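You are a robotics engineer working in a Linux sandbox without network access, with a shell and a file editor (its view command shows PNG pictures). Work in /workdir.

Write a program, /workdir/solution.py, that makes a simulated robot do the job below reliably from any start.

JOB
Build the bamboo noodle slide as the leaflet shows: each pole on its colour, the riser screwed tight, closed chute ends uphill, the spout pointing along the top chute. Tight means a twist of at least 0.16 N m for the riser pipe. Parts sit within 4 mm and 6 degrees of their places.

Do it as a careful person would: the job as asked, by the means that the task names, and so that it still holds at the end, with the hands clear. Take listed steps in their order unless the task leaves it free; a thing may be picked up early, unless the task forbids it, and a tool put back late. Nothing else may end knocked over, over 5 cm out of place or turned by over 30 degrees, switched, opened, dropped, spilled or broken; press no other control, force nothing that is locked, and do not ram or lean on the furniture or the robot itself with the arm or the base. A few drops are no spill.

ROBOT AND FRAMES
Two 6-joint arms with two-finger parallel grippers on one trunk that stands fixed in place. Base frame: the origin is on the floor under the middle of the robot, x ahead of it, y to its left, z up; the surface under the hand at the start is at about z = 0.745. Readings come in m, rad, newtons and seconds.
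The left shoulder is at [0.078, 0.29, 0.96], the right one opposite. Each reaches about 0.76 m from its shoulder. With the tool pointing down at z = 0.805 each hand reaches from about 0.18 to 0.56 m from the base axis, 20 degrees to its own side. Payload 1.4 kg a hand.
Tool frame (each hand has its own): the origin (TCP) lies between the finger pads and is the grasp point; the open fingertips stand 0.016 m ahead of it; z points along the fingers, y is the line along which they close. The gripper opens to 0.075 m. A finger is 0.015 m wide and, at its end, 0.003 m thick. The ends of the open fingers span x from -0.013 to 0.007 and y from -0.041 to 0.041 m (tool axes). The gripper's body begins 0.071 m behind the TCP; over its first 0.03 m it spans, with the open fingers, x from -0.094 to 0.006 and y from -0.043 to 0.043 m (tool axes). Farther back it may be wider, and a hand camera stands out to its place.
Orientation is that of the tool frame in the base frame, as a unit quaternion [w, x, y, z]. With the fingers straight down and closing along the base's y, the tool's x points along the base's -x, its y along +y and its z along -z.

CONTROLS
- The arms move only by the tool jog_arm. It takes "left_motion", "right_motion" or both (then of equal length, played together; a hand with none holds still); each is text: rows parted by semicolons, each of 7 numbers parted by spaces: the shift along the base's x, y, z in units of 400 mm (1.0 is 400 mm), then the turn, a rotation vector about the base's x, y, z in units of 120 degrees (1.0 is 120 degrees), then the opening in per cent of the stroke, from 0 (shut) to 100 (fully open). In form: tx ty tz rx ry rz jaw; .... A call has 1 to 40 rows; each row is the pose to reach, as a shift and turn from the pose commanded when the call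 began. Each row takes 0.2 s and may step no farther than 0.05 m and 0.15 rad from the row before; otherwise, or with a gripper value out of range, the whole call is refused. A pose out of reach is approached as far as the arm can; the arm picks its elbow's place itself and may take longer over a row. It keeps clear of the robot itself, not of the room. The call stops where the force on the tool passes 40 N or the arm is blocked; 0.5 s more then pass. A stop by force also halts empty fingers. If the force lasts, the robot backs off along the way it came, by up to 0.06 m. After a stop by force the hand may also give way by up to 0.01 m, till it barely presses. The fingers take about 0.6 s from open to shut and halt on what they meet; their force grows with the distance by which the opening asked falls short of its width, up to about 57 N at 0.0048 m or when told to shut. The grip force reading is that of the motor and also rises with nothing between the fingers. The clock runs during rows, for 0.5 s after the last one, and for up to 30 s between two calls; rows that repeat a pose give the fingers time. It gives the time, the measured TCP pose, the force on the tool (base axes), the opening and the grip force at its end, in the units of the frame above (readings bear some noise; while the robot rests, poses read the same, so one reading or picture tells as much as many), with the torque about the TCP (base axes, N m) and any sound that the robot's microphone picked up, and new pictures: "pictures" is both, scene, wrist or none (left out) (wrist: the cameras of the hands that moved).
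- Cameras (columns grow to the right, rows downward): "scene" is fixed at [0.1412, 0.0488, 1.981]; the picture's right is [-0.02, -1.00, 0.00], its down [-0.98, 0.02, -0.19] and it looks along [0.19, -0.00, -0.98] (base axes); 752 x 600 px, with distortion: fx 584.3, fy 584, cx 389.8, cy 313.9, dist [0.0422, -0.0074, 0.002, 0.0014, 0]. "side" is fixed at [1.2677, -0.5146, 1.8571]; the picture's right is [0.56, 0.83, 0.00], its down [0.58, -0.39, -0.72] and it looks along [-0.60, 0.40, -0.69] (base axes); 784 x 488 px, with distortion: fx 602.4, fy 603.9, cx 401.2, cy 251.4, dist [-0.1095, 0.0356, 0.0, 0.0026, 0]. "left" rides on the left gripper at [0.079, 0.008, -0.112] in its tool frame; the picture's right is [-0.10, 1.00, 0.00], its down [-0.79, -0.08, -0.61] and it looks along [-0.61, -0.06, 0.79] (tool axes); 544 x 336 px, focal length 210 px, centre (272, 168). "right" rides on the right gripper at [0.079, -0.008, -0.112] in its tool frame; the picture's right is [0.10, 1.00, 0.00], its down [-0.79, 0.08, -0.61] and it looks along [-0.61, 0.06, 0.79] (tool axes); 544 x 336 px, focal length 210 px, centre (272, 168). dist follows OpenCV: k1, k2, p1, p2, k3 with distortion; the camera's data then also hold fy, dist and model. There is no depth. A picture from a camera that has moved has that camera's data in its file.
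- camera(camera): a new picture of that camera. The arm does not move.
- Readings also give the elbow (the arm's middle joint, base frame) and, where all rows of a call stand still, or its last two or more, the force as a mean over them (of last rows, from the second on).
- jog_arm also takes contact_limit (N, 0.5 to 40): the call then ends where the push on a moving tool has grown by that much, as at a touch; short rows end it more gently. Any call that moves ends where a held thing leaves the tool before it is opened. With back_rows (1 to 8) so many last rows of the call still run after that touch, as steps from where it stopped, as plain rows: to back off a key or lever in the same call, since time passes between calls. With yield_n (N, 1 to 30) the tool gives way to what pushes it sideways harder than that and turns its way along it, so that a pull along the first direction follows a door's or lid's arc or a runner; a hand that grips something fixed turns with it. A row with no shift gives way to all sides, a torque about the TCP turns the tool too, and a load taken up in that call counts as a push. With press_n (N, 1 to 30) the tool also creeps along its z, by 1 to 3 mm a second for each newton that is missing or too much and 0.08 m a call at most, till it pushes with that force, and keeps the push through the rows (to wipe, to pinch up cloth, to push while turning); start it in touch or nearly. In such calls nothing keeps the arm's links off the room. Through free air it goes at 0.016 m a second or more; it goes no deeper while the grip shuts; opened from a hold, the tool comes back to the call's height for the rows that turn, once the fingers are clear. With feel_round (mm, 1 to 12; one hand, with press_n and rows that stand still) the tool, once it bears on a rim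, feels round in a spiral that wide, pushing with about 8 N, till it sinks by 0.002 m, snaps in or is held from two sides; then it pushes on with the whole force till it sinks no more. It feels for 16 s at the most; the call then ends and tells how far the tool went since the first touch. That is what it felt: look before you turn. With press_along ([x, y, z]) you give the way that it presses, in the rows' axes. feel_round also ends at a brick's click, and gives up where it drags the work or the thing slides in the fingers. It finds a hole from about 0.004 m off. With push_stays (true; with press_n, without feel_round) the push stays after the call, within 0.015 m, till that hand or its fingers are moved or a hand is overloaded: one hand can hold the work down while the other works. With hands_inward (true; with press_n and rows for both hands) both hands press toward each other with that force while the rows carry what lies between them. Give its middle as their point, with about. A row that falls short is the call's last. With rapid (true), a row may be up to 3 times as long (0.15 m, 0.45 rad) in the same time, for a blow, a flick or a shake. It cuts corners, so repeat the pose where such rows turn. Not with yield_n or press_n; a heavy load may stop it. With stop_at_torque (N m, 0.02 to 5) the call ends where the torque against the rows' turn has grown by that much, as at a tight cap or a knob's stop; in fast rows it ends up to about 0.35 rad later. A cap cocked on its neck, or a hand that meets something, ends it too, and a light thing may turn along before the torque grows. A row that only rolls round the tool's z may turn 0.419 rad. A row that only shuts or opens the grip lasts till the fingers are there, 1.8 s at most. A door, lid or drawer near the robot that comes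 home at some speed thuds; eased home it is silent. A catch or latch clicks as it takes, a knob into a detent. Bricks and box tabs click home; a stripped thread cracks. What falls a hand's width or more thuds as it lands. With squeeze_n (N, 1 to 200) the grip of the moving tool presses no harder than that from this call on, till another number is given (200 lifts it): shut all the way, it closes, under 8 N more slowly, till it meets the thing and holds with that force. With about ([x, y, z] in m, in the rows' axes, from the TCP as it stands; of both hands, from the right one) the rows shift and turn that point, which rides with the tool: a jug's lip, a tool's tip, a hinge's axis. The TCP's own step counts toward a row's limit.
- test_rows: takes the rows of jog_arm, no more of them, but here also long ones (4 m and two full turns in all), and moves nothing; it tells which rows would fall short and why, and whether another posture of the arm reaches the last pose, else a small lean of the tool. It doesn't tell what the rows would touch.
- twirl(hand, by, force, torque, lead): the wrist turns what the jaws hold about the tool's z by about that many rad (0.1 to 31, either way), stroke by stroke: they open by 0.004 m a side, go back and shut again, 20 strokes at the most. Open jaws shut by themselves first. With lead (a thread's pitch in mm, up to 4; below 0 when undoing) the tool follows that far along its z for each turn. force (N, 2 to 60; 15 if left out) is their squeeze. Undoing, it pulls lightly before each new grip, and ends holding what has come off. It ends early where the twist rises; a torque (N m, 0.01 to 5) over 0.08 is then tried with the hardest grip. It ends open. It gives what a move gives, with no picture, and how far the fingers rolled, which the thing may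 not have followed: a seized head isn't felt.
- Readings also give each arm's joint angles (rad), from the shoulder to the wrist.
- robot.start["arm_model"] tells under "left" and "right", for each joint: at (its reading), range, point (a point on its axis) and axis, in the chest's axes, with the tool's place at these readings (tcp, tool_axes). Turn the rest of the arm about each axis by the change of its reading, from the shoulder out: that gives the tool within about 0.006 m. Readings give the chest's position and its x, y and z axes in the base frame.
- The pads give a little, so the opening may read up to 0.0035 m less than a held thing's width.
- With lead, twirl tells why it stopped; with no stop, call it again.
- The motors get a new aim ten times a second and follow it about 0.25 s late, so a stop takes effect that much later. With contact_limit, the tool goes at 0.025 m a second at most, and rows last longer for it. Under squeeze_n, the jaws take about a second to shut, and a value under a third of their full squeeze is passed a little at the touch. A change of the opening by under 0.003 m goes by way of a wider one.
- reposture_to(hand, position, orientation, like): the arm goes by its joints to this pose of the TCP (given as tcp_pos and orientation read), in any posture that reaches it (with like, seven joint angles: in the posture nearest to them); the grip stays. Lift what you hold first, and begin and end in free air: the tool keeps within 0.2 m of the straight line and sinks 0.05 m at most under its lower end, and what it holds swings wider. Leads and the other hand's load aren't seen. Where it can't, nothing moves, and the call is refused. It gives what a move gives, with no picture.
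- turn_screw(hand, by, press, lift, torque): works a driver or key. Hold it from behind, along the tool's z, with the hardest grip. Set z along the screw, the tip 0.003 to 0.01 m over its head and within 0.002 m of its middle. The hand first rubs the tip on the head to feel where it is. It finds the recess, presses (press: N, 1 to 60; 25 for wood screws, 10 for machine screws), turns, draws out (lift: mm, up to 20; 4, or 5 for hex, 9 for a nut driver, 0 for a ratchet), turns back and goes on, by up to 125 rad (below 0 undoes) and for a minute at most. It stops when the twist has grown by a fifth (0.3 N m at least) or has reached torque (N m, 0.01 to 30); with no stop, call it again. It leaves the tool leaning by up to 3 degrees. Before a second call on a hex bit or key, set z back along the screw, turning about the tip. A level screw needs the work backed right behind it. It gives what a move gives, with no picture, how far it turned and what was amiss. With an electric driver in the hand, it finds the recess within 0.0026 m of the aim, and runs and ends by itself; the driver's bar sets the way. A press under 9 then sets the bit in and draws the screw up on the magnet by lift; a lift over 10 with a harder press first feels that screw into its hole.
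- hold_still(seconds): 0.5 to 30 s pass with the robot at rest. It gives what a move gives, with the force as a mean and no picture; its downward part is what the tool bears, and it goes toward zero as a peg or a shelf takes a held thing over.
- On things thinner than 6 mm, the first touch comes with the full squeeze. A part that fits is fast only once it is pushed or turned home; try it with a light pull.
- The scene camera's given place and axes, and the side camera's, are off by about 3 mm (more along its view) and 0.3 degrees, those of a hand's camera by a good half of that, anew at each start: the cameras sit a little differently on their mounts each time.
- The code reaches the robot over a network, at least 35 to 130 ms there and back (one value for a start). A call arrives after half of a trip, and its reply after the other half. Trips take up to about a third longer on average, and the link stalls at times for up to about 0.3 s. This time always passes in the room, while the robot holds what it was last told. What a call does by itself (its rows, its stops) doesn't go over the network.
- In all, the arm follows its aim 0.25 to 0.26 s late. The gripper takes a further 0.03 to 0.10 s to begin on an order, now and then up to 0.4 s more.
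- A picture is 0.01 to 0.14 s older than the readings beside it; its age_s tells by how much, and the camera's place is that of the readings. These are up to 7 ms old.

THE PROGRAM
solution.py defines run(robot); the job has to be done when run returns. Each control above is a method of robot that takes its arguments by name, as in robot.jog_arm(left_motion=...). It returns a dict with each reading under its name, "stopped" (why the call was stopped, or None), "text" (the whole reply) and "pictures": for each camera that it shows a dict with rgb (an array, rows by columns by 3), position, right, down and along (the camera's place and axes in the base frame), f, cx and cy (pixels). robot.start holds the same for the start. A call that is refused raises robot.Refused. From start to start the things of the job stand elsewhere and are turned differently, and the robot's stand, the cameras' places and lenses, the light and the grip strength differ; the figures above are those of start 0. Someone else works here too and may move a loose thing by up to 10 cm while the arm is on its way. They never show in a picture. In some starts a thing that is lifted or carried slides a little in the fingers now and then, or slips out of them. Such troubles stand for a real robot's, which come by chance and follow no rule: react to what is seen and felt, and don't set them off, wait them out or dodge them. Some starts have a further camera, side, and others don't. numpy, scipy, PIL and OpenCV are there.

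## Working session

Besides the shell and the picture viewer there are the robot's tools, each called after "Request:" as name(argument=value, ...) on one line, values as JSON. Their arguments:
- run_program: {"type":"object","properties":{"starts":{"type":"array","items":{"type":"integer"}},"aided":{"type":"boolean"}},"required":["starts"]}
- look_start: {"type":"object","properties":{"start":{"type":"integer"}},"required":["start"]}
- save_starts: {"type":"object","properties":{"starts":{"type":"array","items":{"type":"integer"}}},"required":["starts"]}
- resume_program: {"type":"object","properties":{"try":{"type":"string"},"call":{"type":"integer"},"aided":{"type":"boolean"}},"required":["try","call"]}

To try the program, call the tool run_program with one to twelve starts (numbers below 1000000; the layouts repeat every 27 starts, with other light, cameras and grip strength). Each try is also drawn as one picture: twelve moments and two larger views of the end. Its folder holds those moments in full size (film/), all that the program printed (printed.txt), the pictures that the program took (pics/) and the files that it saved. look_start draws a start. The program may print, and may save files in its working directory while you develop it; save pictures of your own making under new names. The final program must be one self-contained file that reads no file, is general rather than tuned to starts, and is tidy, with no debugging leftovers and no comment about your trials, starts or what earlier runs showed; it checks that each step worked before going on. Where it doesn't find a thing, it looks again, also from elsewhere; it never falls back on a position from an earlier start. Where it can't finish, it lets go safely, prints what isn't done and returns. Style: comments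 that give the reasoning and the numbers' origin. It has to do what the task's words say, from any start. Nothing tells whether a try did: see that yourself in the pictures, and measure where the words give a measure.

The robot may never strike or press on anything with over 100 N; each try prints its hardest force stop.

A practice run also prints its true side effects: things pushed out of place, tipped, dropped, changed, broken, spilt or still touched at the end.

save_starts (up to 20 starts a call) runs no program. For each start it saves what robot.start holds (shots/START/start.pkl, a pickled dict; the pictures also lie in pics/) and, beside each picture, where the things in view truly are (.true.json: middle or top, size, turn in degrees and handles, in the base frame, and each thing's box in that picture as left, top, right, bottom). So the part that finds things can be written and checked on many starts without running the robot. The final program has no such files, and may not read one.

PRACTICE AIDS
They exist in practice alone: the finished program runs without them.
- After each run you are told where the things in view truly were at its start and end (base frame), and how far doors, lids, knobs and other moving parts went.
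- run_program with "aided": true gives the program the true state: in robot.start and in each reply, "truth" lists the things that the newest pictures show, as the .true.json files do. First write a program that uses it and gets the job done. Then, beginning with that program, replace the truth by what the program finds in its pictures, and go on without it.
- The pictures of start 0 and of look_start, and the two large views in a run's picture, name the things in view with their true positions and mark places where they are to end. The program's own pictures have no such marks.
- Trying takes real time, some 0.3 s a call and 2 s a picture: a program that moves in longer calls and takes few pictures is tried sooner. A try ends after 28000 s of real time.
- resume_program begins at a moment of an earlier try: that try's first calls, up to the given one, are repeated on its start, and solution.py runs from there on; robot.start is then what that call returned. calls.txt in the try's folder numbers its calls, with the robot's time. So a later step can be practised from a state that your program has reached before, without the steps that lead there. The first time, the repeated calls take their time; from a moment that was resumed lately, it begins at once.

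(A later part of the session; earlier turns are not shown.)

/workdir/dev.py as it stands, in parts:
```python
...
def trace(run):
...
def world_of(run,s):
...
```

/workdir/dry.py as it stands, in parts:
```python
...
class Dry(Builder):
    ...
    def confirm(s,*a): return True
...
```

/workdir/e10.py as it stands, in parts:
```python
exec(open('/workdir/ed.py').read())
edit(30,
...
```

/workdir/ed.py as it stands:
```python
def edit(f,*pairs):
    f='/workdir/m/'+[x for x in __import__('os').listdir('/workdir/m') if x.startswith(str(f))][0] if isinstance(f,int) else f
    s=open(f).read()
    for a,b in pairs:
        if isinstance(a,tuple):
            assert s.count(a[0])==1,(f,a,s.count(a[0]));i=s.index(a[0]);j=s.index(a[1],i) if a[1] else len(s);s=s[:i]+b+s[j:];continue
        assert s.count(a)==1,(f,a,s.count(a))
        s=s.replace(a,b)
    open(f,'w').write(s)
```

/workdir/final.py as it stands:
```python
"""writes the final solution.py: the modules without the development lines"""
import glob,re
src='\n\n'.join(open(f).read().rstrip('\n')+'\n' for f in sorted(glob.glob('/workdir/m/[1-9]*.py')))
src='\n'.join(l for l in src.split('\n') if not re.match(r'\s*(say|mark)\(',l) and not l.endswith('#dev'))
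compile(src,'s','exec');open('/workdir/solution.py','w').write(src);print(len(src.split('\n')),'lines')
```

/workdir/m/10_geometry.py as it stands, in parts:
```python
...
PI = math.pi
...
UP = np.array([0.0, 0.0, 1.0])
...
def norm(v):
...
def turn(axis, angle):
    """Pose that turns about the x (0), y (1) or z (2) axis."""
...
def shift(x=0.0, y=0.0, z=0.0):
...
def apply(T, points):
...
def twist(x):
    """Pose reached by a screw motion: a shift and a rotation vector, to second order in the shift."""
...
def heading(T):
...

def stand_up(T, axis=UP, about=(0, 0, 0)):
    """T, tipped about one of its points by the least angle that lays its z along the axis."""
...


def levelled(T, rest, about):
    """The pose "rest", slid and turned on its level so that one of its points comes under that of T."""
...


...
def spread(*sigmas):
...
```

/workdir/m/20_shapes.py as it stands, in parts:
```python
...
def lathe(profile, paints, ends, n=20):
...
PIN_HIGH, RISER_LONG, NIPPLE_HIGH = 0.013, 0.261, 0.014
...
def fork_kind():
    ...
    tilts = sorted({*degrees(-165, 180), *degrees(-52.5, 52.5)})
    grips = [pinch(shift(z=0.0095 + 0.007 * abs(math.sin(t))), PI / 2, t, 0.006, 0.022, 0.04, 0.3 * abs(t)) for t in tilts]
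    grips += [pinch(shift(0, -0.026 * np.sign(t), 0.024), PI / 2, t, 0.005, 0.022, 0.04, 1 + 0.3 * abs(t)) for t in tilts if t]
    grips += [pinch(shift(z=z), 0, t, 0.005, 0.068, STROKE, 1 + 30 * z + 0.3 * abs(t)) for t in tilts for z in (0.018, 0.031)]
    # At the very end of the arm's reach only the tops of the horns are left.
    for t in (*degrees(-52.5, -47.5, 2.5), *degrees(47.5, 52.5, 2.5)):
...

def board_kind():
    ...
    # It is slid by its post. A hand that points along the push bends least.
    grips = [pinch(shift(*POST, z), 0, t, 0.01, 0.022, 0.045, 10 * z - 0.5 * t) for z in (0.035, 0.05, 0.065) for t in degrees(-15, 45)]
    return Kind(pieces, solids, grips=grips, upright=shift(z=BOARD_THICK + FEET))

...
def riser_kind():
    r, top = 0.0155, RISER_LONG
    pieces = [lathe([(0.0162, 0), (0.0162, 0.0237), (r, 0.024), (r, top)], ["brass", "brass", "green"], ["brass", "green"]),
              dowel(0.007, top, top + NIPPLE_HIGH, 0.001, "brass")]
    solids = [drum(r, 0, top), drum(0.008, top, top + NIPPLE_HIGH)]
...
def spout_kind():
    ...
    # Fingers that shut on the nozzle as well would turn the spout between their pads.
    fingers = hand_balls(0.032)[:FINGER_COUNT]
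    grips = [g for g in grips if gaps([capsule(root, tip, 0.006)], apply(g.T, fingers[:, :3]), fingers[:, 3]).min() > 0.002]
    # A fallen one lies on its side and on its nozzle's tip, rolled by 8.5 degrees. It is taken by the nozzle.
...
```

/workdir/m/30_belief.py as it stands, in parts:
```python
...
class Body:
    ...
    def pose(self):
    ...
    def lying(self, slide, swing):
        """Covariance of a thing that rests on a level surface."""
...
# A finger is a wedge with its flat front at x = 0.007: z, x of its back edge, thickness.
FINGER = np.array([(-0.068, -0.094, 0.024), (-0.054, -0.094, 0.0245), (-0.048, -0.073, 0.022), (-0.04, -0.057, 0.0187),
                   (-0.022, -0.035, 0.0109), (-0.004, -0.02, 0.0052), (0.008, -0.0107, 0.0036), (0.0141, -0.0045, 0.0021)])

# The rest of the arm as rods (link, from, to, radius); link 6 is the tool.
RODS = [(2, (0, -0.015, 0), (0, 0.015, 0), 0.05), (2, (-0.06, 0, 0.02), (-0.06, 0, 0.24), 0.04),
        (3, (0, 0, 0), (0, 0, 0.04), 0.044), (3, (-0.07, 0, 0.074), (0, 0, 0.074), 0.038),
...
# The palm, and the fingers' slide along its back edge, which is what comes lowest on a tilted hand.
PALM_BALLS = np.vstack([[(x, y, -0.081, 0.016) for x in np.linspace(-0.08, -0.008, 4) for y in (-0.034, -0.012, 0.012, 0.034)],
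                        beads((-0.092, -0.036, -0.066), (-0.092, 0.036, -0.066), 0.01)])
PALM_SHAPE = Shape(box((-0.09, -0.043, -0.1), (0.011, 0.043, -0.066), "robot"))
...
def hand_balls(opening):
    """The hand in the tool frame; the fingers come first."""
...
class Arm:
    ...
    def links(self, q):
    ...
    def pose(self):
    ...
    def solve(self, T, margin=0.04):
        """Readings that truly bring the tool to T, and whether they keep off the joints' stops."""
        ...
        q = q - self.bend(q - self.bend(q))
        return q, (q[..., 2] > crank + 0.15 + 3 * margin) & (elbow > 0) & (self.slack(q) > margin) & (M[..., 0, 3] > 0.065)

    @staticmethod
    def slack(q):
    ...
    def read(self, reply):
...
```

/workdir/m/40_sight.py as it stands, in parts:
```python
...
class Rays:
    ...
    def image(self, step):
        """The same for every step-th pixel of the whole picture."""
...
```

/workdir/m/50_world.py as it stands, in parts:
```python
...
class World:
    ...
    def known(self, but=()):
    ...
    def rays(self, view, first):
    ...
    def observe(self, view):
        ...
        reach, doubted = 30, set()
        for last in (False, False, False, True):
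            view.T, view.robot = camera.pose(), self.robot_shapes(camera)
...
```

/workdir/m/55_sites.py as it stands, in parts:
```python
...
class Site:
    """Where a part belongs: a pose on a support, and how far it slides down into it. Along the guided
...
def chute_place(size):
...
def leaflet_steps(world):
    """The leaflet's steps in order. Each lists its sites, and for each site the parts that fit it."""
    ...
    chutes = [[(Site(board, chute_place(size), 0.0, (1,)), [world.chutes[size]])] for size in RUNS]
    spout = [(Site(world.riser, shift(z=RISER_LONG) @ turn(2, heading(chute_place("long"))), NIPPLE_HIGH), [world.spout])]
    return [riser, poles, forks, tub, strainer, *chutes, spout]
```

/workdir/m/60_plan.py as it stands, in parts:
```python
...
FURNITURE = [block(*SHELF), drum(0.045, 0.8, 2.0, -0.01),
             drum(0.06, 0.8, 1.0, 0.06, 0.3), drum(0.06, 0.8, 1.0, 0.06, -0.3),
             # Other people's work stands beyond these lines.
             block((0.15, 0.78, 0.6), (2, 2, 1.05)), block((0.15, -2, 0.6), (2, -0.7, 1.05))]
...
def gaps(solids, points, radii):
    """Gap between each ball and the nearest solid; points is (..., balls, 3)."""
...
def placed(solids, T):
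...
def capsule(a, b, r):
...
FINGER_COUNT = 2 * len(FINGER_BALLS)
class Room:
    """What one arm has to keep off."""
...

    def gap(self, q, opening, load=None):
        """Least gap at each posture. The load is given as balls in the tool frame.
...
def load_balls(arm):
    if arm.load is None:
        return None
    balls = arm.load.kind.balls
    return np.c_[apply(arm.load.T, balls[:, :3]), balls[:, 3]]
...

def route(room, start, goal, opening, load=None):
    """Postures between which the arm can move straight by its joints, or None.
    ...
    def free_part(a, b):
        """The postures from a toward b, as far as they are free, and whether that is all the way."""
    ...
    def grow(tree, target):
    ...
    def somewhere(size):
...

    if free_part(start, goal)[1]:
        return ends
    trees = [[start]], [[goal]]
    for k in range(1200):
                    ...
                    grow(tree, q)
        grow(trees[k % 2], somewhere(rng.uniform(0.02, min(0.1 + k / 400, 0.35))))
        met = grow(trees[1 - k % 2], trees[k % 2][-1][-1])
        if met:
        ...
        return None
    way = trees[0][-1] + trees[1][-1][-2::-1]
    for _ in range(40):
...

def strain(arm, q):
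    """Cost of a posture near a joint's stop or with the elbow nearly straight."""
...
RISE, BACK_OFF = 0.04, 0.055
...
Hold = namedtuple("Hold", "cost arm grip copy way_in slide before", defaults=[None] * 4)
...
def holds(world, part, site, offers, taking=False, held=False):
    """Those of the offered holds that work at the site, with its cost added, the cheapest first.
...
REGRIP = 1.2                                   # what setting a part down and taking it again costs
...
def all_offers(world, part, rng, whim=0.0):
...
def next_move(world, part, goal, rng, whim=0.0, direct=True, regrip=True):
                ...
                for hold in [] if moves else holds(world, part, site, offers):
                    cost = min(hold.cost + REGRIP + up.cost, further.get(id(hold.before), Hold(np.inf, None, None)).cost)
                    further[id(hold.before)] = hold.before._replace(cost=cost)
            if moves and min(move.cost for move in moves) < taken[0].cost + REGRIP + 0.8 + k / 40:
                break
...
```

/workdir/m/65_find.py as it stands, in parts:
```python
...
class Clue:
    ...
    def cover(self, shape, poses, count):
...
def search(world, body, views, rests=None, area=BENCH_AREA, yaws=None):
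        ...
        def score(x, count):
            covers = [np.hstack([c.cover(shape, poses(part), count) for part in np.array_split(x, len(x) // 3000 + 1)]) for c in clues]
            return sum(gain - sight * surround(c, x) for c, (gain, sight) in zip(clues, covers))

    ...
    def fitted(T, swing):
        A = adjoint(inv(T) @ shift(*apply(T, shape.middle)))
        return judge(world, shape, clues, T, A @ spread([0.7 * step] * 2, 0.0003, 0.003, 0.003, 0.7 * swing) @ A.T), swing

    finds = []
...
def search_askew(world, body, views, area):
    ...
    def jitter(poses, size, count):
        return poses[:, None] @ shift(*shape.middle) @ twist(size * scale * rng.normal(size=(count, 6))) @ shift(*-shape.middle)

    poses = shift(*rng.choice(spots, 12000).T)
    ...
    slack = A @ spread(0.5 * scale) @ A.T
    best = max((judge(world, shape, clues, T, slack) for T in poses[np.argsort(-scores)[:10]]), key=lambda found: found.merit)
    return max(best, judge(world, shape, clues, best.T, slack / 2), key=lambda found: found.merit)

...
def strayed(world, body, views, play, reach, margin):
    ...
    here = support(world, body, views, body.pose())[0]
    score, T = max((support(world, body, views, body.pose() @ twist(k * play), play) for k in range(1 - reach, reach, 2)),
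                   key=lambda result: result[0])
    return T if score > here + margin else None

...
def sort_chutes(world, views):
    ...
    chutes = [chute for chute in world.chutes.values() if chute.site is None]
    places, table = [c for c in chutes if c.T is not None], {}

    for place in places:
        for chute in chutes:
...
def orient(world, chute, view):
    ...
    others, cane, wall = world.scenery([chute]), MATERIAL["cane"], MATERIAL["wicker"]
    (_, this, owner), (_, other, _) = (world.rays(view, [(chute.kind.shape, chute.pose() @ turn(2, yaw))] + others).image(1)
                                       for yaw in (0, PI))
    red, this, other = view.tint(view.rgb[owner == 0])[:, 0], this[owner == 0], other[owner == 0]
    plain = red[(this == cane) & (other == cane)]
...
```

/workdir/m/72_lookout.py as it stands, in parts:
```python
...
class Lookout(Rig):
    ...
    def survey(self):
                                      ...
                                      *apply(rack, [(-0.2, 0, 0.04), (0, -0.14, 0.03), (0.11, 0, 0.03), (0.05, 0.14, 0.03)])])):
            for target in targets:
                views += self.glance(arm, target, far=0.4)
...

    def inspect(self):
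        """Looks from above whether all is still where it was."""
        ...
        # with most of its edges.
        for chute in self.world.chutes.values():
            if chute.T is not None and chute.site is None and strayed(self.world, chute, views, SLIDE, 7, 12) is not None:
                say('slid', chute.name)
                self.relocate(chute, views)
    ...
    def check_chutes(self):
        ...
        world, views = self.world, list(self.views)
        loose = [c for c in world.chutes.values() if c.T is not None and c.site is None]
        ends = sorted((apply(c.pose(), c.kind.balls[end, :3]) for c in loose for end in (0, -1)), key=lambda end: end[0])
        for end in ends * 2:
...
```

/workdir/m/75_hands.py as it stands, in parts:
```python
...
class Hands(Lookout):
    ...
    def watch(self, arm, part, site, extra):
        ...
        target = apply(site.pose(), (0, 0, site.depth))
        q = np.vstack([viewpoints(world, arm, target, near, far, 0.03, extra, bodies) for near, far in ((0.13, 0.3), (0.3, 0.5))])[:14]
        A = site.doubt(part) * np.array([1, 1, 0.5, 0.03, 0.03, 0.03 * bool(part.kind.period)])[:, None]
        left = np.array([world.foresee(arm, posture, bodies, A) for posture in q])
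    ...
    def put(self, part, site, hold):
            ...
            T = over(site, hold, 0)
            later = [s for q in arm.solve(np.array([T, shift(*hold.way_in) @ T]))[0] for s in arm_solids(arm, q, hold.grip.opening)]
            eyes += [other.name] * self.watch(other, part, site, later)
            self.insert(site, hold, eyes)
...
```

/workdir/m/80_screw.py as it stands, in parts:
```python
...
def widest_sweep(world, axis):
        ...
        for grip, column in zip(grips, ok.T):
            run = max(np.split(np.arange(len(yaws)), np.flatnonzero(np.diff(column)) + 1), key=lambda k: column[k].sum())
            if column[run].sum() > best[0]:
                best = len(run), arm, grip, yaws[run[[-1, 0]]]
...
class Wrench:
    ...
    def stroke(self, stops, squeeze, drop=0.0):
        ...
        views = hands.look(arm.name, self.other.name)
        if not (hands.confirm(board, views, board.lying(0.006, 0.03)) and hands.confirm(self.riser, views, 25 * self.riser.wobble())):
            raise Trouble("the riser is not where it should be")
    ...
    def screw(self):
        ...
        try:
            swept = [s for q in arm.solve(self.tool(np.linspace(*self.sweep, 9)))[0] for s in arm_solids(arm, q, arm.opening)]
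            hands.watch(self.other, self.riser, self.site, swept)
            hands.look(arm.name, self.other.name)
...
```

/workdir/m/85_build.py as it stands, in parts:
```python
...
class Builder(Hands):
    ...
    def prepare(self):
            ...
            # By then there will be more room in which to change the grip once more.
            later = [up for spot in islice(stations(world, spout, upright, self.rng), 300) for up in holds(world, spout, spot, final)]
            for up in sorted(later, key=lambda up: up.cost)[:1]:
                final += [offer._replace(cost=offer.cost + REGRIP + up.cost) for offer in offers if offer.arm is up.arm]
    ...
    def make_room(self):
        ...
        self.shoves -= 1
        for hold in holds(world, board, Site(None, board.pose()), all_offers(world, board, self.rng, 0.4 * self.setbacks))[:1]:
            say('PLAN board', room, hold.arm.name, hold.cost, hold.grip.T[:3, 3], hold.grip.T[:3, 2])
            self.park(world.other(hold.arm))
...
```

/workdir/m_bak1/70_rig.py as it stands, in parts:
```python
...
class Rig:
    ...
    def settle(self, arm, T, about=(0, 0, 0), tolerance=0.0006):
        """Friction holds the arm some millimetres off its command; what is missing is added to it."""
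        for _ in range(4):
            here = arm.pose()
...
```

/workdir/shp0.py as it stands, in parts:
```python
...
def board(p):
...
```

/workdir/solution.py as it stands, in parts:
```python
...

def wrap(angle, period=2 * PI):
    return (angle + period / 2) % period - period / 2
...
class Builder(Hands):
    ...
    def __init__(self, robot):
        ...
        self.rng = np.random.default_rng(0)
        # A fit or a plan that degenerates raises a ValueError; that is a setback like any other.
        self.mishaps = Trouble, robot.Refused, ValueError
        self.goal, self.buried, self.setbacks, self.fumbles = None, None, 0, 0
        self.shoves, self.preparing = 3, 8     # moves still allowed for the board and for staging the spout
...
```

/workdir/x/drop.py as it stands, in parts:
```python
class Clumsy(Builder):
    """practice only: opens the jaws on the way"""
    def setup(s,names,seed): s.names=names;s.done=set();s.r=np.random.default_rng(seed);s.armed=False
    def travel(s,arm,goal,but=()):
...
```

```bash
cd /workdir; cat > t2.py <<'EOF'
exec(open('/workdir/dev.py').read())
run='026_start105'
for n in (639,):
    L=[e for e in trace(run) if e[0]=='look' and e[1]<=n][-1]
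    w=world_of(run,L[4]);steps=leaflet_steps(w);site=steps[3][0][0];arm=w.arms[1]
    mv=next_move(w,w.tub,site,np.random.default_rng(0))
    room=Room(w,arm,berth=0.012)
    print(over(site,mv.hold,RISE))
    for h in np.arange(0.04,0.3,0.02):
        q,ok=arm.solve(over(site,mv.hold,h),0.01)
        res=[]
        for b in w.known([w.tub]):
            r=Room(w,arm);r.solids=placed(b.kind.solids,b.pose());g=r.gap(q,arm.width,load_balls(arm))
            if g<0.02: res.append('%s %.3f'%(b.name,g))
        r.solids=FURNITURE
        print('%.2f'%h,ok,q,'%.3f'%room.gap(q,arm.width,load_balls(arm)),'%.3f'%room.gap(q,arm.width),res,'furn %.3f'%r.gap(q,arm.width,load_balls(arm)))
EOF
OMP_NUM_THREADS=1 python3 t2.py
```

```text
[[-0.8589 -0.4633  0.218   0.2777]
 [-0.4479  0.8862  0.1188  0.0924]
 [-0.2482  0.0044 -0.9687  0.8464]
 [ 0.      0.      0.      1.    ]]
0.04 True [1.0744 0.6727 1.415  0.7864 0.1209 0.6336] 0.014 0.014 ['fork 0.014'] furn 0.018
0.06 True [1.074  0.6514 1.3688 0.8539 0.1208 0.6332] 0.003 0.003 ['fork 0.003'] furn 0.018
0.08 True [1.0736 0.6352 1.3148 0.9241 0.1208 0.6328] 0.001 0.001 ['fork 0.001'] furn 0.018
0.10 True [1.0731 0.6247 1.252  0.9972 0.1207 0.6324] 0.001 0.001 ['fork 0.001'] furn 0.023
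0.12 True [1.0727 0.6206 1.1794 1.074  0.1206 0.6319] 0.006 0.006 ['fork 0.006'] furn 0.036
0.14 True [1.0722 0.6238 1.0948 1.1553 0.1205 0.6315] 0.018 0.018 ['fork 0.018'] furn 0.040
0.16 True [1.0718 0.6362 0.9949 1.2429 0.1204 0.6311] 0.034 0.034 [] furn 0.040
0.18 True [1.0714 0.6608 0.873  1.3402 0.1203 0.6306] 0.040 0.040 [] furn 0.040
0.20 True [1.0709 0.7054 0.7133 1.4552 0.1202 0.6302] 0.040 0.040 [] furn 0.040
0.22 False [1.0705 0.8056 0.4431 1.6254 0.1201 0.6298] 0.040 0.040 [] furn 0.040
0.24 False [1.07   0.8761 0.2372 1.761  0.12   0.6293] 0.040 0.040 [] furn 0.040
0.26 False [1.0696 0.8474 0.2372 1.7898 0.1199 0.6289] 0.040 0.040 [] furn 0.040
0.28 False [1.0692 0.8201 0.2373 1.8173 0.1198 0.6285] 0.040 0.040 [] furn 0.040
```

```bash
cd /workdir; cat > t.py <<'EOF'
exec(open('/workdir/dev.py').read())
run='026_start105'
src=open('/workdir/m/60_plan.py').read()
i=src.index('def route');j=src.index('def strain')
s=src[i:j].replace('load=None):','load=None,seed=0):').replace('default_rng(0)','default_rng(seed)').replace("    way = trees[0][-1] + trees","    print(' iters',k,len(trees[0]),len(trees[1]),end='')\n    way = trees[0][-1] + trees").replace("    else:\n        return None","    else:\n        print(' fail',len(trees[0]),len(trees[1]),end='');return None")
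s=s.replace('''        grow(trees[k % 2], somewhere(rng.uniform(0.02, min(0.1 + k / 400, 0.35))))
''','''        tree = trees[k % 2]
        grow(tree, somewhere(rng.uniform(0.02, min(0.1 + k / 400, 0.35))))
        if len(tree) < k / 4:
            q, ok = arm.solve(shift(*0.012 * (rng.normal(size=3) + UP)) @ arm.links(tree[-rng.integers(len(tree)) ][-1])[6] @ turn(2, 0.15 * rng.normal()))
            if ok:
                grow(tree, q.clip(lo, hi))
''')
exec(s)
for n in (615,639):
    L=[e for e in trace(run) if e[0]=='look' and e[1]<=n][-1]
    w=world_of(run,L[4]);steps=leaflet_steps(w);site=steps[3][0][0];arm=w.arms[1]
    mv=next_move(w,w.tub,site,np.random.default_rng(0))
    q,ok=arm.solve(over(site,mv.hold,RISE),0.01);room=Room(w,arm,berth=0.012)
    for seed in range(6):
        t=time.time();way=route(room,arm.aimed,q,arm.width,load_balls(arm),seed);print(' ',seed,way is not None and len(way),'%.1fs'%(time.time()-t))
EOF
OMP_NUM_THREADS=1 python3 t.py
```

```text
 iters 239 190 30  0 10 2.8s
 iters 312 231 40  1 5 3.6s
 iters 380 310 33  2 8 3.6s
 iters 373 283 30  3 7 4.0s
 iters 177 126 28  4 7 2.2s
 iters 272 205 26  5 5 3.0s
 iters 345 271 30  0 5 3.7s
 iters 212 164 31  1 6 2.4s
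 iters 357 326 52  2 6 3.5s
 iters 212 175 28  3 5 2.3s
 iters 296 232 55  4 6 3.0s
 iters 209 161 20  5 5 2.2s
```

```bash
cd /workdir; cat > e11.py <<'EOF'
exec(open('/workdir/ed.py').read())
edit(60,
('''    if free_part(start, goal)[1]:
        return ends
''','''    def nearby(tree):
        T = arm.links(tree[rng.integers(len(tree))][-1])[6] @ turn(2, 0.15 * rng.normal())
        return arm.solve(shift(*0.012 * (rng.normal(size=3) + UP)) @ T)[0].clip(lo, hi)

    if free_part(start, goal)[1]:
        return ends
'''),
('''        met = grow(trees[1 - k % 2]''','''        # A tree that stays small is in a pocket, and has to feel its way out by small steps.
        if len(trees[k % 2]) < k / 4:
            grow(trees[k % 2], nearby(trees[k % 2]))
        met = grow(trees[1 - k % 2]'''))
EOF
python3 e11.py; export OMP_NUM_THREADS=1; (python3 dry.py 1 24 5 19 > v/d1.txt 2>&1 &  python3 dry.py 12 13 17 23 > v/d2.txt 2>&1; wait); cat v/d1.txt v/d2.txt | cut -c1-250; grep -h "^\[.*\] at " runs/02[56]*/log.txt | python3 -c "
import sys,re,numpy as np
v=np.array([[float(x) for x in re.findall(r'-?\d+\.?\d*(?:e-?\d+)?',l.split(' at ')[1])] for l in sys.stdin])
d=np.linalg.norm(v[:,:3],axis=1);print(len(d),np.percentile(d,[50,90,99,100]),np.percentile(np.linalg.norm(v[:,6:9],axis=1),[50,90,99,100]))"
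```

```text
1 62s cpu, 437 calls 1152 s sim 334 pics, 21 transfers left: [] []
24 31s cpu, 401 calls 1047 s sim 313 pics, 19 transfers left: [] []
5 59s cpu, 410 calls 1084 s sim 320 pics, 20 transfers left: [] []
19 58s cpu, 399 calls 1059 s sim 313 pics, 22 transfers left: [] []
12 66s cpu, 386 calls 1037 s sim 306 pics, 21 transfers left: [] []
13 61s cpu, 423 calls 1146 s sim 327 pics, 21 transfers left: [] []
17 68s cpu, 412 calls 1096 s sim 320 pics, 23 transfers left: [] []
23 69s cpu, 397 calls 1088 s sim 313 pics, 22 transfers left: [] []
431 [0.00104403 0.00181384 0.00421781 0.00577841] [ 1.74928557  4.38406204  9.98555993 13.12783303]
```

```bash
cd /workdir; grep -n "nearby" m/60_plan.py; rm -rf m_bak11; cp -r m m_bak11; python3 final.py; python3 -m pyflakes solution.py 2>&1 | head -20; grep -n "say(\|mark(\|note(\|#dev\|traceback\|SPY\|open(\|pickle" solution.py; awk 'length>125' solution.py | wc -l; awk '{ if (length>m) m=length } END {print m}' solution.py
```

```text
135:    def nearby(tree):
154:            grow(trees[k % 2], nearby(trees[k % 2]))
2785 lines
python3.13: No module named pyflakes
14
136
```

```bash
cd /workdir; cat > lint.py <<'EOF'
import ast,re,collections
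src=open('solution.py').read();t=ast.parse(src)
loads=collections.Counter()
for n in ast.walk(t):
    if isinstance(n,ast.Name) and isinstance(n.ctx,ast.Load): loads[n.id]+=1
    if isinstance(n,ast.Attribute) and isinstance(n.ctx,ast.Load): loads[n.attr]+=1
for n in ast.walk(t):
    if isinstance(n,(ast.FunctionDef,ast.ClassDef)) and not loads[n.name] and not n.name.startswith('__'): print('unused def',n.name)
    if isinstance(n,(ast.Import,ast.ImportFrom)):
        for a in n.names:
            if not loads[(a.asname or a.name)]: print('unused import',a.name)
    if isinstance(n,ast.Attribute) and isinstance(n.ctx,ast.Store) and not loads[n.attr]: print('unused attr',n.attr,n.lineno)
for n in t.body:
    if isinstance(n,ast.Assign):
        for m in ast.walk(n):
            if isinstance(m,ast.Name) and isinstance(m.ctx,ast.Store) and not loads[m.id]: print('unused global',m.id)
for f in ast.walk(t):
    if isinstance(f,ast.FunctionDef):
        L={m.id for m in ast.walk(f) if isinstance(m,ast.Name) and isinstance(m.ctx,ast.Load)}
        for m in ast.walk(f):
            if isinstance(m,ast.Name) and isinstance(m.ctx,ast.Store) and m.id not in L and m.id!='_': print('unused local',f.name,m.id,m.lineno)
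        for a in f.args.args:
            if a.arg not in L and a.arg!='self': print('unused arg',f.name,a.arg)
import builtins
defined=set(dir(builtins))|{m.id for m in ast.walk(t) if isinstance(m,ast.Name) and isinstance(m.ctx,ast.Store)}|{m.name for m in ast.walk(t) if isinstance(m,(ast.FunctionDef,ast.ClassDef,ast.ExceptHandler))}|{m.arg for m in ast.walk(t) if isinstance(m,ast.arg)}|{(a.asname or a.name) for n in ast.walk(t) if isinstance(n,(ast.Import,ast.ImportFrom)) for a in n.names}
print('undefined',{m.id for m in ast.walk(t) if isinstance(m,ast.Name) and m.id not in defined})
# defaults never overridden
for k,l in enumerate(src.split('\n'),1):
    if len(l)>120: print(k,len(l),l.strip()[:70])
EOF
python3 lint.py
```

```text
unused def stand_up
unused local observe last 1062
undefined set()
359 123 grips = [pinch(shift(z=0.0095 + 0.007 * abs(math.sin(t))), PI / 2, t, 
360 127 grips += [pinch(shift(0, -0.026 * np.sign(t), 0.024), PI / 2, t, 0.005
361 126 grips += [pinch(shift(z=z), 0, t, 0.005, 0.068, STROKE, 1 + 30 * z + 0
392 136 grips = [pinch(shift(*POST, z), 0, t, 0.01, 0.022, 0.045, 10 * z - 0.5
409 124 pieces = [lathe([(0.0162, 0), (0.0162, 0.0237), (r, 0.024), (r, top)],
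451 124 grips = [g for g in grips if gaps([capsule(root, tip, 0.006)], apply(g
594 123 (-0.022, -0.035, 0.0109), (-0.004, -0.02, 0.0052), (0.008, -0.0107, 0.
624 127 PALM_BALLS = np.vstack([[(x, y, -0.081, 0.016) for x in np.linspace(-0
705 123 return q, (q[..., 2] > crank + 0.15 + 3 * margin) & (elbow > 0) & (sel
1189 122 spout = [(Site(world.riser, shift(z=RISER_LONG) @ turn(2, heading(chut
1573 121 cost = min(hold.cost + REGRIP + up.cost, further.get(id(hold.before), 
1713 135 covers = [np.hstack([c.cover(shape, poses(part), count) for part in np
1739 122 return judge(world, shape, clues, T, A @ spread([0.7 * step] * 2, 0.00
1776 128 return poses[:, None] @ shift(*shape.middle) @ twist(size * scale * rn
1789 126 best = max((judge(world, shape, clues, T, slack) for T in poses[np.arg
1823 122 score, T = max((support(world, body, views, body.pose() @ twist(k * pl
1851 124 traces = [(trace, J @ root) for trace, J in outlines(world, body.kind.
1927 124 (_, this, owner), (_, other, _) = (world.rays(view, [(chute.kind.shape
2157 123 for arm, targets in ((left, apply(board, [(0, 0.1, 0.02), (0.05, 0.4, 
2159 128 *apply(rack, [(-0.2, 0, 0.04), (0, -0.14, 0.03), (0.11, 0, 0.03), (0.0
2265 122 if chute.T is not None and chute.site is None and strayed(self.world, 
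2284 121 ends = sorted((apply(c.pose(), c.kind.balls[end, :3]) for c in loose f
2286 125 lead, loose = sort_chutes(world, views), [c for c in world.chutes.valu
2390 135 q = np.vstack([viewpoints(world, arm, target, near, far, 0.03, extra, 
2412 132 later = [s for q in arm.solve(np.array([T, shift(*hold.way_in) @ T]))[
2509 121 run = max(np.split(np.arange(len(yaws)), np.flatnonzero(np.diff(column
2561 134 if not (hands.confirm(board, views, board.lying(0.006, 0.03)) and hand
2598 126 swept = [s for q in arm.solve(self.tool(np.linspace(*self.sweep, 9)))[
2690 134 later = [up for spot in islice(stations(world, spout, upright, self.rn
2711 127 for hold in holds(world, board, Site(None, board.pose()), all_offers(w
```

```bash
cd /workdir; cat > e12.py <<'EOF'
exec(open('/workdir/ed.py').read())
edit(10,(("def stand_up(","def levelled("),""))
edit(20,
('''PI / 2, t, 0.006, 0.022, 0.04, 0.3 * abs(t)) for t in tilts]''','''PI / 2, t, 0.006, 0.022, 0.04, 0.3 * abs(t))
             for t in tilts]'''),
('''0.04, 1 + 0.3 * abs(t)) for t in tilts if t]''','''0.04, 1 + 0.3 * abs(t))
              for t in tilts if t]'''),
('''1 + 30 * z + 0.3 * abs(t)) for t in tilts for z''','''1 + 30 * z + 0.3 * abs(t))
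              for t in tilts for z'''),
('''10 * z - 0.5 * t) for z in (0.035''','''10 * z - 0.5 * t)
             for z in (0.035'''),
('''    pieces = [lathe([(0.0162, 0), (0.0162, 0.0237), (r, 0.024), (r, top)], ["brass", "brass", "green"], ["brass", "green"]),
''','''    profile = [(0.0162, 0), (0.0162, 0.0237), (r, 0.024), (r, top)]
    pieces = [lathe(profile, ["brass", "brass", "green"], ["brass", "green"]),
'''),
('''    fingers = hand_balls(0.032)[:FINGER_COUNT]
    grips = [g for g in grips if gaps([capsule(root, tip, 0.006)], apply(''','''    fingers, tube = hand_balls(0.032)[:FINGER_COUNT], [capsule(root, tip, 0.006)]
    grips = [g for g in grips if gaps(tube, apply('''))
edit(30,
(("FINGER = np.array(","# The rest of the arm"),'''FINGER = np.array([(-0.068, -0.094, 0.024), (-0.054, -0.094, 0.0245), (-0.048, -0.073, 0.022),
                   (-0.04, -0.057, 0.0187), (-0.022, -0.035, 0.0109), (-0.004, -0.02, 0.0052),
                   (0.008, -0.0107, 0.0036), (0.0141, -0.0045, 0.0021)])

'''),
('''for x in np.linspace(-0.08, -0.008, 4) for y in (-0.034''','''for x in np.linspace(-0.08, -0.008, 4)
                         for y in (-0.034'''),
('''        return q, (q[..., 2] > crank + 0.15 + 3 * margin) & (elbow > 0) & (self.slack(q) > margin) & (M[..., 0, 3] > 0.065)
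''','''        bent = (q[..., 2] > crank + 0.15 + 3 * margin) & (elbow > 0)
        return q, bent & (self.slack(q) > margin) & (M[..., 0, 3] > 0.065)
'''))
edit(50,("        for last in (False, False, False, True):","        for _ in range(4):"))
edit(55,('''    spout = [(Site(world.riser, shift(z=RISER_LONG) @ turn(2, heading(chute_place("long"))), NIPPLE_HIGH), [world.spout])]
''','''    spout = [(Site(world.riser, shift(z=RISER_LONG) @ ways["yellow"], NIPPLE_HIGH), [world.spout])]
'''))
edit(60,('''                    cost = min(hold.cost + REGRIP + up.cost, further.get(id(hold.before), Hold(np.inf, None, None)).cost)
                    further[id(hold.before)] = hold.before._replace(cost=cost)
''','''                    offer = hold.before._replace(cost=hold.cost + REGRIP + up.cost)
                    if offer.cost <= further.get(id(hold.before), offer).cost:
                        further[id(hold.before)] = offer
'''))
edit(65,
('''            covers = [np.hstack([c.cover(shape, poses(part), count) for part in np.array_split(x, len(x) // 3000 + 1)]) for c in clues]
''','''            batches = [poses(batch) for batch in np.array_split(x, len(x) // 3000 + 1)]
            covers = [np.hstack([c.cover(shape, batch, count) for batch in batches]) for c in clues]
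'''),
('''        return judge(world, shape, clues, T, A @ spread([0.7 * step] * 2, 0.0003, 0.003, 0.003, 0.7 * swing) @ A.T), swing
''','''        slack = A @ spread([0.7 * step] * 2, 0.0003, 0.003, 0.003, 0.7 * swing) @ A.T
        return judge(world, shape, clues, T, slack), swing
'''),
('''        return poses[:, None] @ shift(*shape.middle) @ twist(size * scale * rng.normal(size=(count, 6))) @ shift(*-shape.middle)
''','''        steps = twist(size * scale * rng.normal(size=(count, 6)))
        return poses[:, None] @ shift(*shape.middle) @ steps @ shift(*-shape.middle)
'''),
('''    best = max((judge(world, shape, clues, T, slack) for T in poses[np.argsort(-scores)[:10]]), key=lambda found: found.merit)
''','''    finds = [judge(world, shape, clues, T, slack) for T in poses[np.argsort(-scores)[:10]]]
    best = max(finds, key=lambda found: found.merit)
'''),
('''    score, T = max((support(world, body, views, body.pose() @ twist(k * play), play) for k in range(1 - reach, reach, 2)),
                   key=lambda result: result[0])
''','''    poses = [body.pose() @ twist(k * play) for k in range(1 - reach, reach, 2)]
    score, T = max((support(world, body, views, near, play) for near in poses), key=lambda result: result[0])
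'''),
('''    traces = [(trace, J @ root) for trace, J in outlines(''','''    traces = [(trace, J @ root)
              for trace, J in outlines('''),
('''    (_, this, owner), (_, other, _) = (world.rays(view, [(chute.kind.shape, chute.pose() @ turn(2, yaw))] + others).image(1)
                                       for yaw in (0, PI))
''','''    (_, this, owner), (_, other, _) = (world.rays(view, [(chute.kind.shape, T)] + others).image(1)
                                       for T in (chute.pose(), chute.pose() @ turn(2, PI)))
'''),
('''if c.T is not None], {}

    for place in places:''','''if c.T is not None], {}
    for place in places:'''))
edit(72,
(('''        for arm, targets in ((left, apply(board''','''            for target in targets:'''),
'''        # The parts lie beside and behind the board, and all round the rack.
        on_left = apply(board, [(0, 0.1, 0.02), (0.05, 0.4, 0.02), (0.22, 0.25, 0.02), (0.2, 0, 0.02)])
        by_rack = apply(rack, [(-0.2, 0, 0.04), (0, -0.14, 0.03), (0.11, 0, 0.03), (0.05, 0.14, 0.03)])
        for arm, targets in ((left, on_left), (right, [apply(board, (0, -0.1, 0.02)), *by_rack])):
'''),
('''        for chute in self.world.chutes.values():
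            if chute.T is not None and chute.site is None and strayed(self.world, chute, views, SLIDE, 7, 12) is not None:
''','''        for chute in self.loose_chutes():
            if strayed(self.world, chute, views, SLIDE, 7, 12) is not None:
'''),
('''    def inspect(self):''','''    def loose_chutes(self):
        return [chute for chute in self.world.chutes.values() if chute.T is not None and chute.site is None]

    def inspect(self):'''),
(('''        loose = [c for c in world.chutes.values() if c.T is not None and c.site is None]
        ends''','''            say('chutes\''''),
'''        ends = [apply(chute.pose(), chute.kind.balls[end, :3]) for chute in self.loose_chutes() for end in (0, -1)]
        for end in sorted(ends, key=lambda end: end[0]) * 2:
            lead, loose = sort_chutes(world, views), self.loose_chutes()
'''))
edit(75,
('''        q = np.vstack([viewpoints(world, arm, target, near, far, 0.03, extra, bodies) for near''','''        q = np.vstack([viewpoints(world, arm, target, near, far, 0.03, extra, bodies)
                       for near'''),
('''            later = [s for q in arm.solve(np.array([T, shift(*hold.way_in) @ T]))[0] for s in''','''            later = [s for q in arm.solve(np.array([T, shift(*hold.way_in) @ T]))[0]
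                     for s in'''))
edit(80,
('''            run = max(np.split(np.arange(len(yaws)), np.flatnonzero(np.diff(column)) + 1), key=lambda k: column[k].sum())
''','''            runs = np.split(np.arange(len(yaws)), np.flatnonzero(np.diff(column)) + 1)
            run = max(runs, key=lambda k: column[k].sum())
'''),
('''board.lying(0.006, 0.03)) and hands.confirm(''','''board.lying(0.006, 0.03))
                and hands.confirm('''),
('''np.linspace(*self.sweep, 9)))[0] for s in''','''np.linspace(*self.sweep, 9)))[0]
                     for s in'''))
edit(85,
('''self.rng), 300) for up in holds(world, spout, spot, final)]''','''self.rng), 300)
                     for up in holds(world, spout, spot, final)]'''),
('''        for hold in holds(world, board, Site(None, board.pose()), all_offers(world, board, self.rng, 0.4 * self.setbacks))[:1]:
''','''        offers = all_offers(world, board, self.rng, 0.4 * self.setbacks)
        for hold in holds(world, board, Site(None, board.pose()), offers)[:1]:
'''))
EOF
python3 e12.py && python3 final.py && python3 lint.py; grep -n "stand_up\|angle_between" *.py x/*.py m/*.py | grep -v "^solution\|^e[0-9]*.py" | cut -c1-120 | head; diff -r m m_bak11 | grep -c '^[<>]'
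```

```text
2801 lines
unused def angle_between
undefined set()
m/10_geometry.py:109:def angle_between(a, b):
112
```

```bash
cd /workdir; python3 - <<'EOF'
exec(open('/workdir/ed.py').read())
edit(10,(("def angle_between(","def wrap("),""))
EOF
python3 final.py && python3 lint.py; export OMP_NUM_THREADS=1; (python3 dry.py 1 24  > v/d1.txt 2>&1 &  python3 dry.py 12 17 > v/d2.txt 2>&1; wait); cat v/d1.txt v/d2.txt | cut -c1-250; grep -n "#" solution.py | grep -iE "start|trial|run |runs|earlier|tried|seen in|found that" | cut -c1-170; sed -n '/^class Lookout/,/^def over/p' solution.py | sed -n 1,30p
```

```text
2797 lines
undefined set()
1 59s cpu, 437 calls 1152 s sim 334 pics, 21 transfers left: [] []
24 30s cpu, 401 calls 1047 s sim 313 pics, 19 transfers left: [] []
12 63s cpu, 386 calls 1037 s sim 306 pics, 21 transfers left: [] []
17 66s cpu, 412 calls 1096 s sim 320 pics, 23 transfers left: [] []
578:# The chain of robot.start["arm_model"]: each joint's axis and its place on the link before.
1659:            # Many poses are tried at first, so that a nearer but wrong edge does not catch the fit.
2582:            # Heights can look 3 mm off, so a riser that has stopped sinking is tried as well.
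class Lookout(Rig):
    """Finds the things and keeps track of them."""

    def confirm(self, body, views, slack):
        """Whether the pictures show the body where it is believed, or else within the slack of that."""
        hits, count = tally(body, views)
        if hits >= 0.55 * count:
            T = slipped(self.world, body, views, slack)
            if T is None:
                return True
        else:
            found = refit(self.world, body, views, slack)
            if found.edges < max(0.55, hits / count + 0.1):
                return hits >= 0.4 * count
            T = found.T
        T = grounded(self.world, body, views, body.kind.like(T, body.pose()))
        body.put(body.parent, T, slack / 50)
        for view in views:
            self.world.observe(view)
        return True

    def overview(self):
        for arm in self.world.arms:
            self.park(arm)
        return self.look(*self.fixed)

    def peer(self, target, **how):
        """A close picture of the point by the nearer hand, or else by the other."""
        for arm in sorted(self.world.arms, key=lambda arm: math.dist(arm.shoulder[:3, 3], target)):
            self.park(self.world.other(arm))
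```

```bash
cd /workdir; python3 - <<'EOF'
exec(open('/workdir/ed.py').read())
edit(85,('''        # A fit or a plan that degenerates raises a ValueError; that is a setback like any other.
        self.mishaps = Trouble, robot.Refused, ValueError
''','''        # A fit or a plan that degenerates raises a built-in error; that is a setback like any other.
        self.mishaps = Trouble, robot.Refused, ValueError, IndexError, TypeError
'''))
EOF
rm -rf m_bak12; cp -r m m_bak12; python3 final.py; python3 lint.py; cp solution.py final_v1.py; md5sum solution.py; tail -8 solution.py
```

```text
2797 lines
undefined set()
1e823e86aa8c323ae15082af101768bf  solution.py
        left = [parts[0].name for step in self.steps for site, parts in step if not any(site.fits(p) for p in parts)]
        print("not in place: " + ", ".join(left) if left else "the slide is built")


def run(robot):
    builder = Builder(robot)
    builder.build()
    builder.finish()
```

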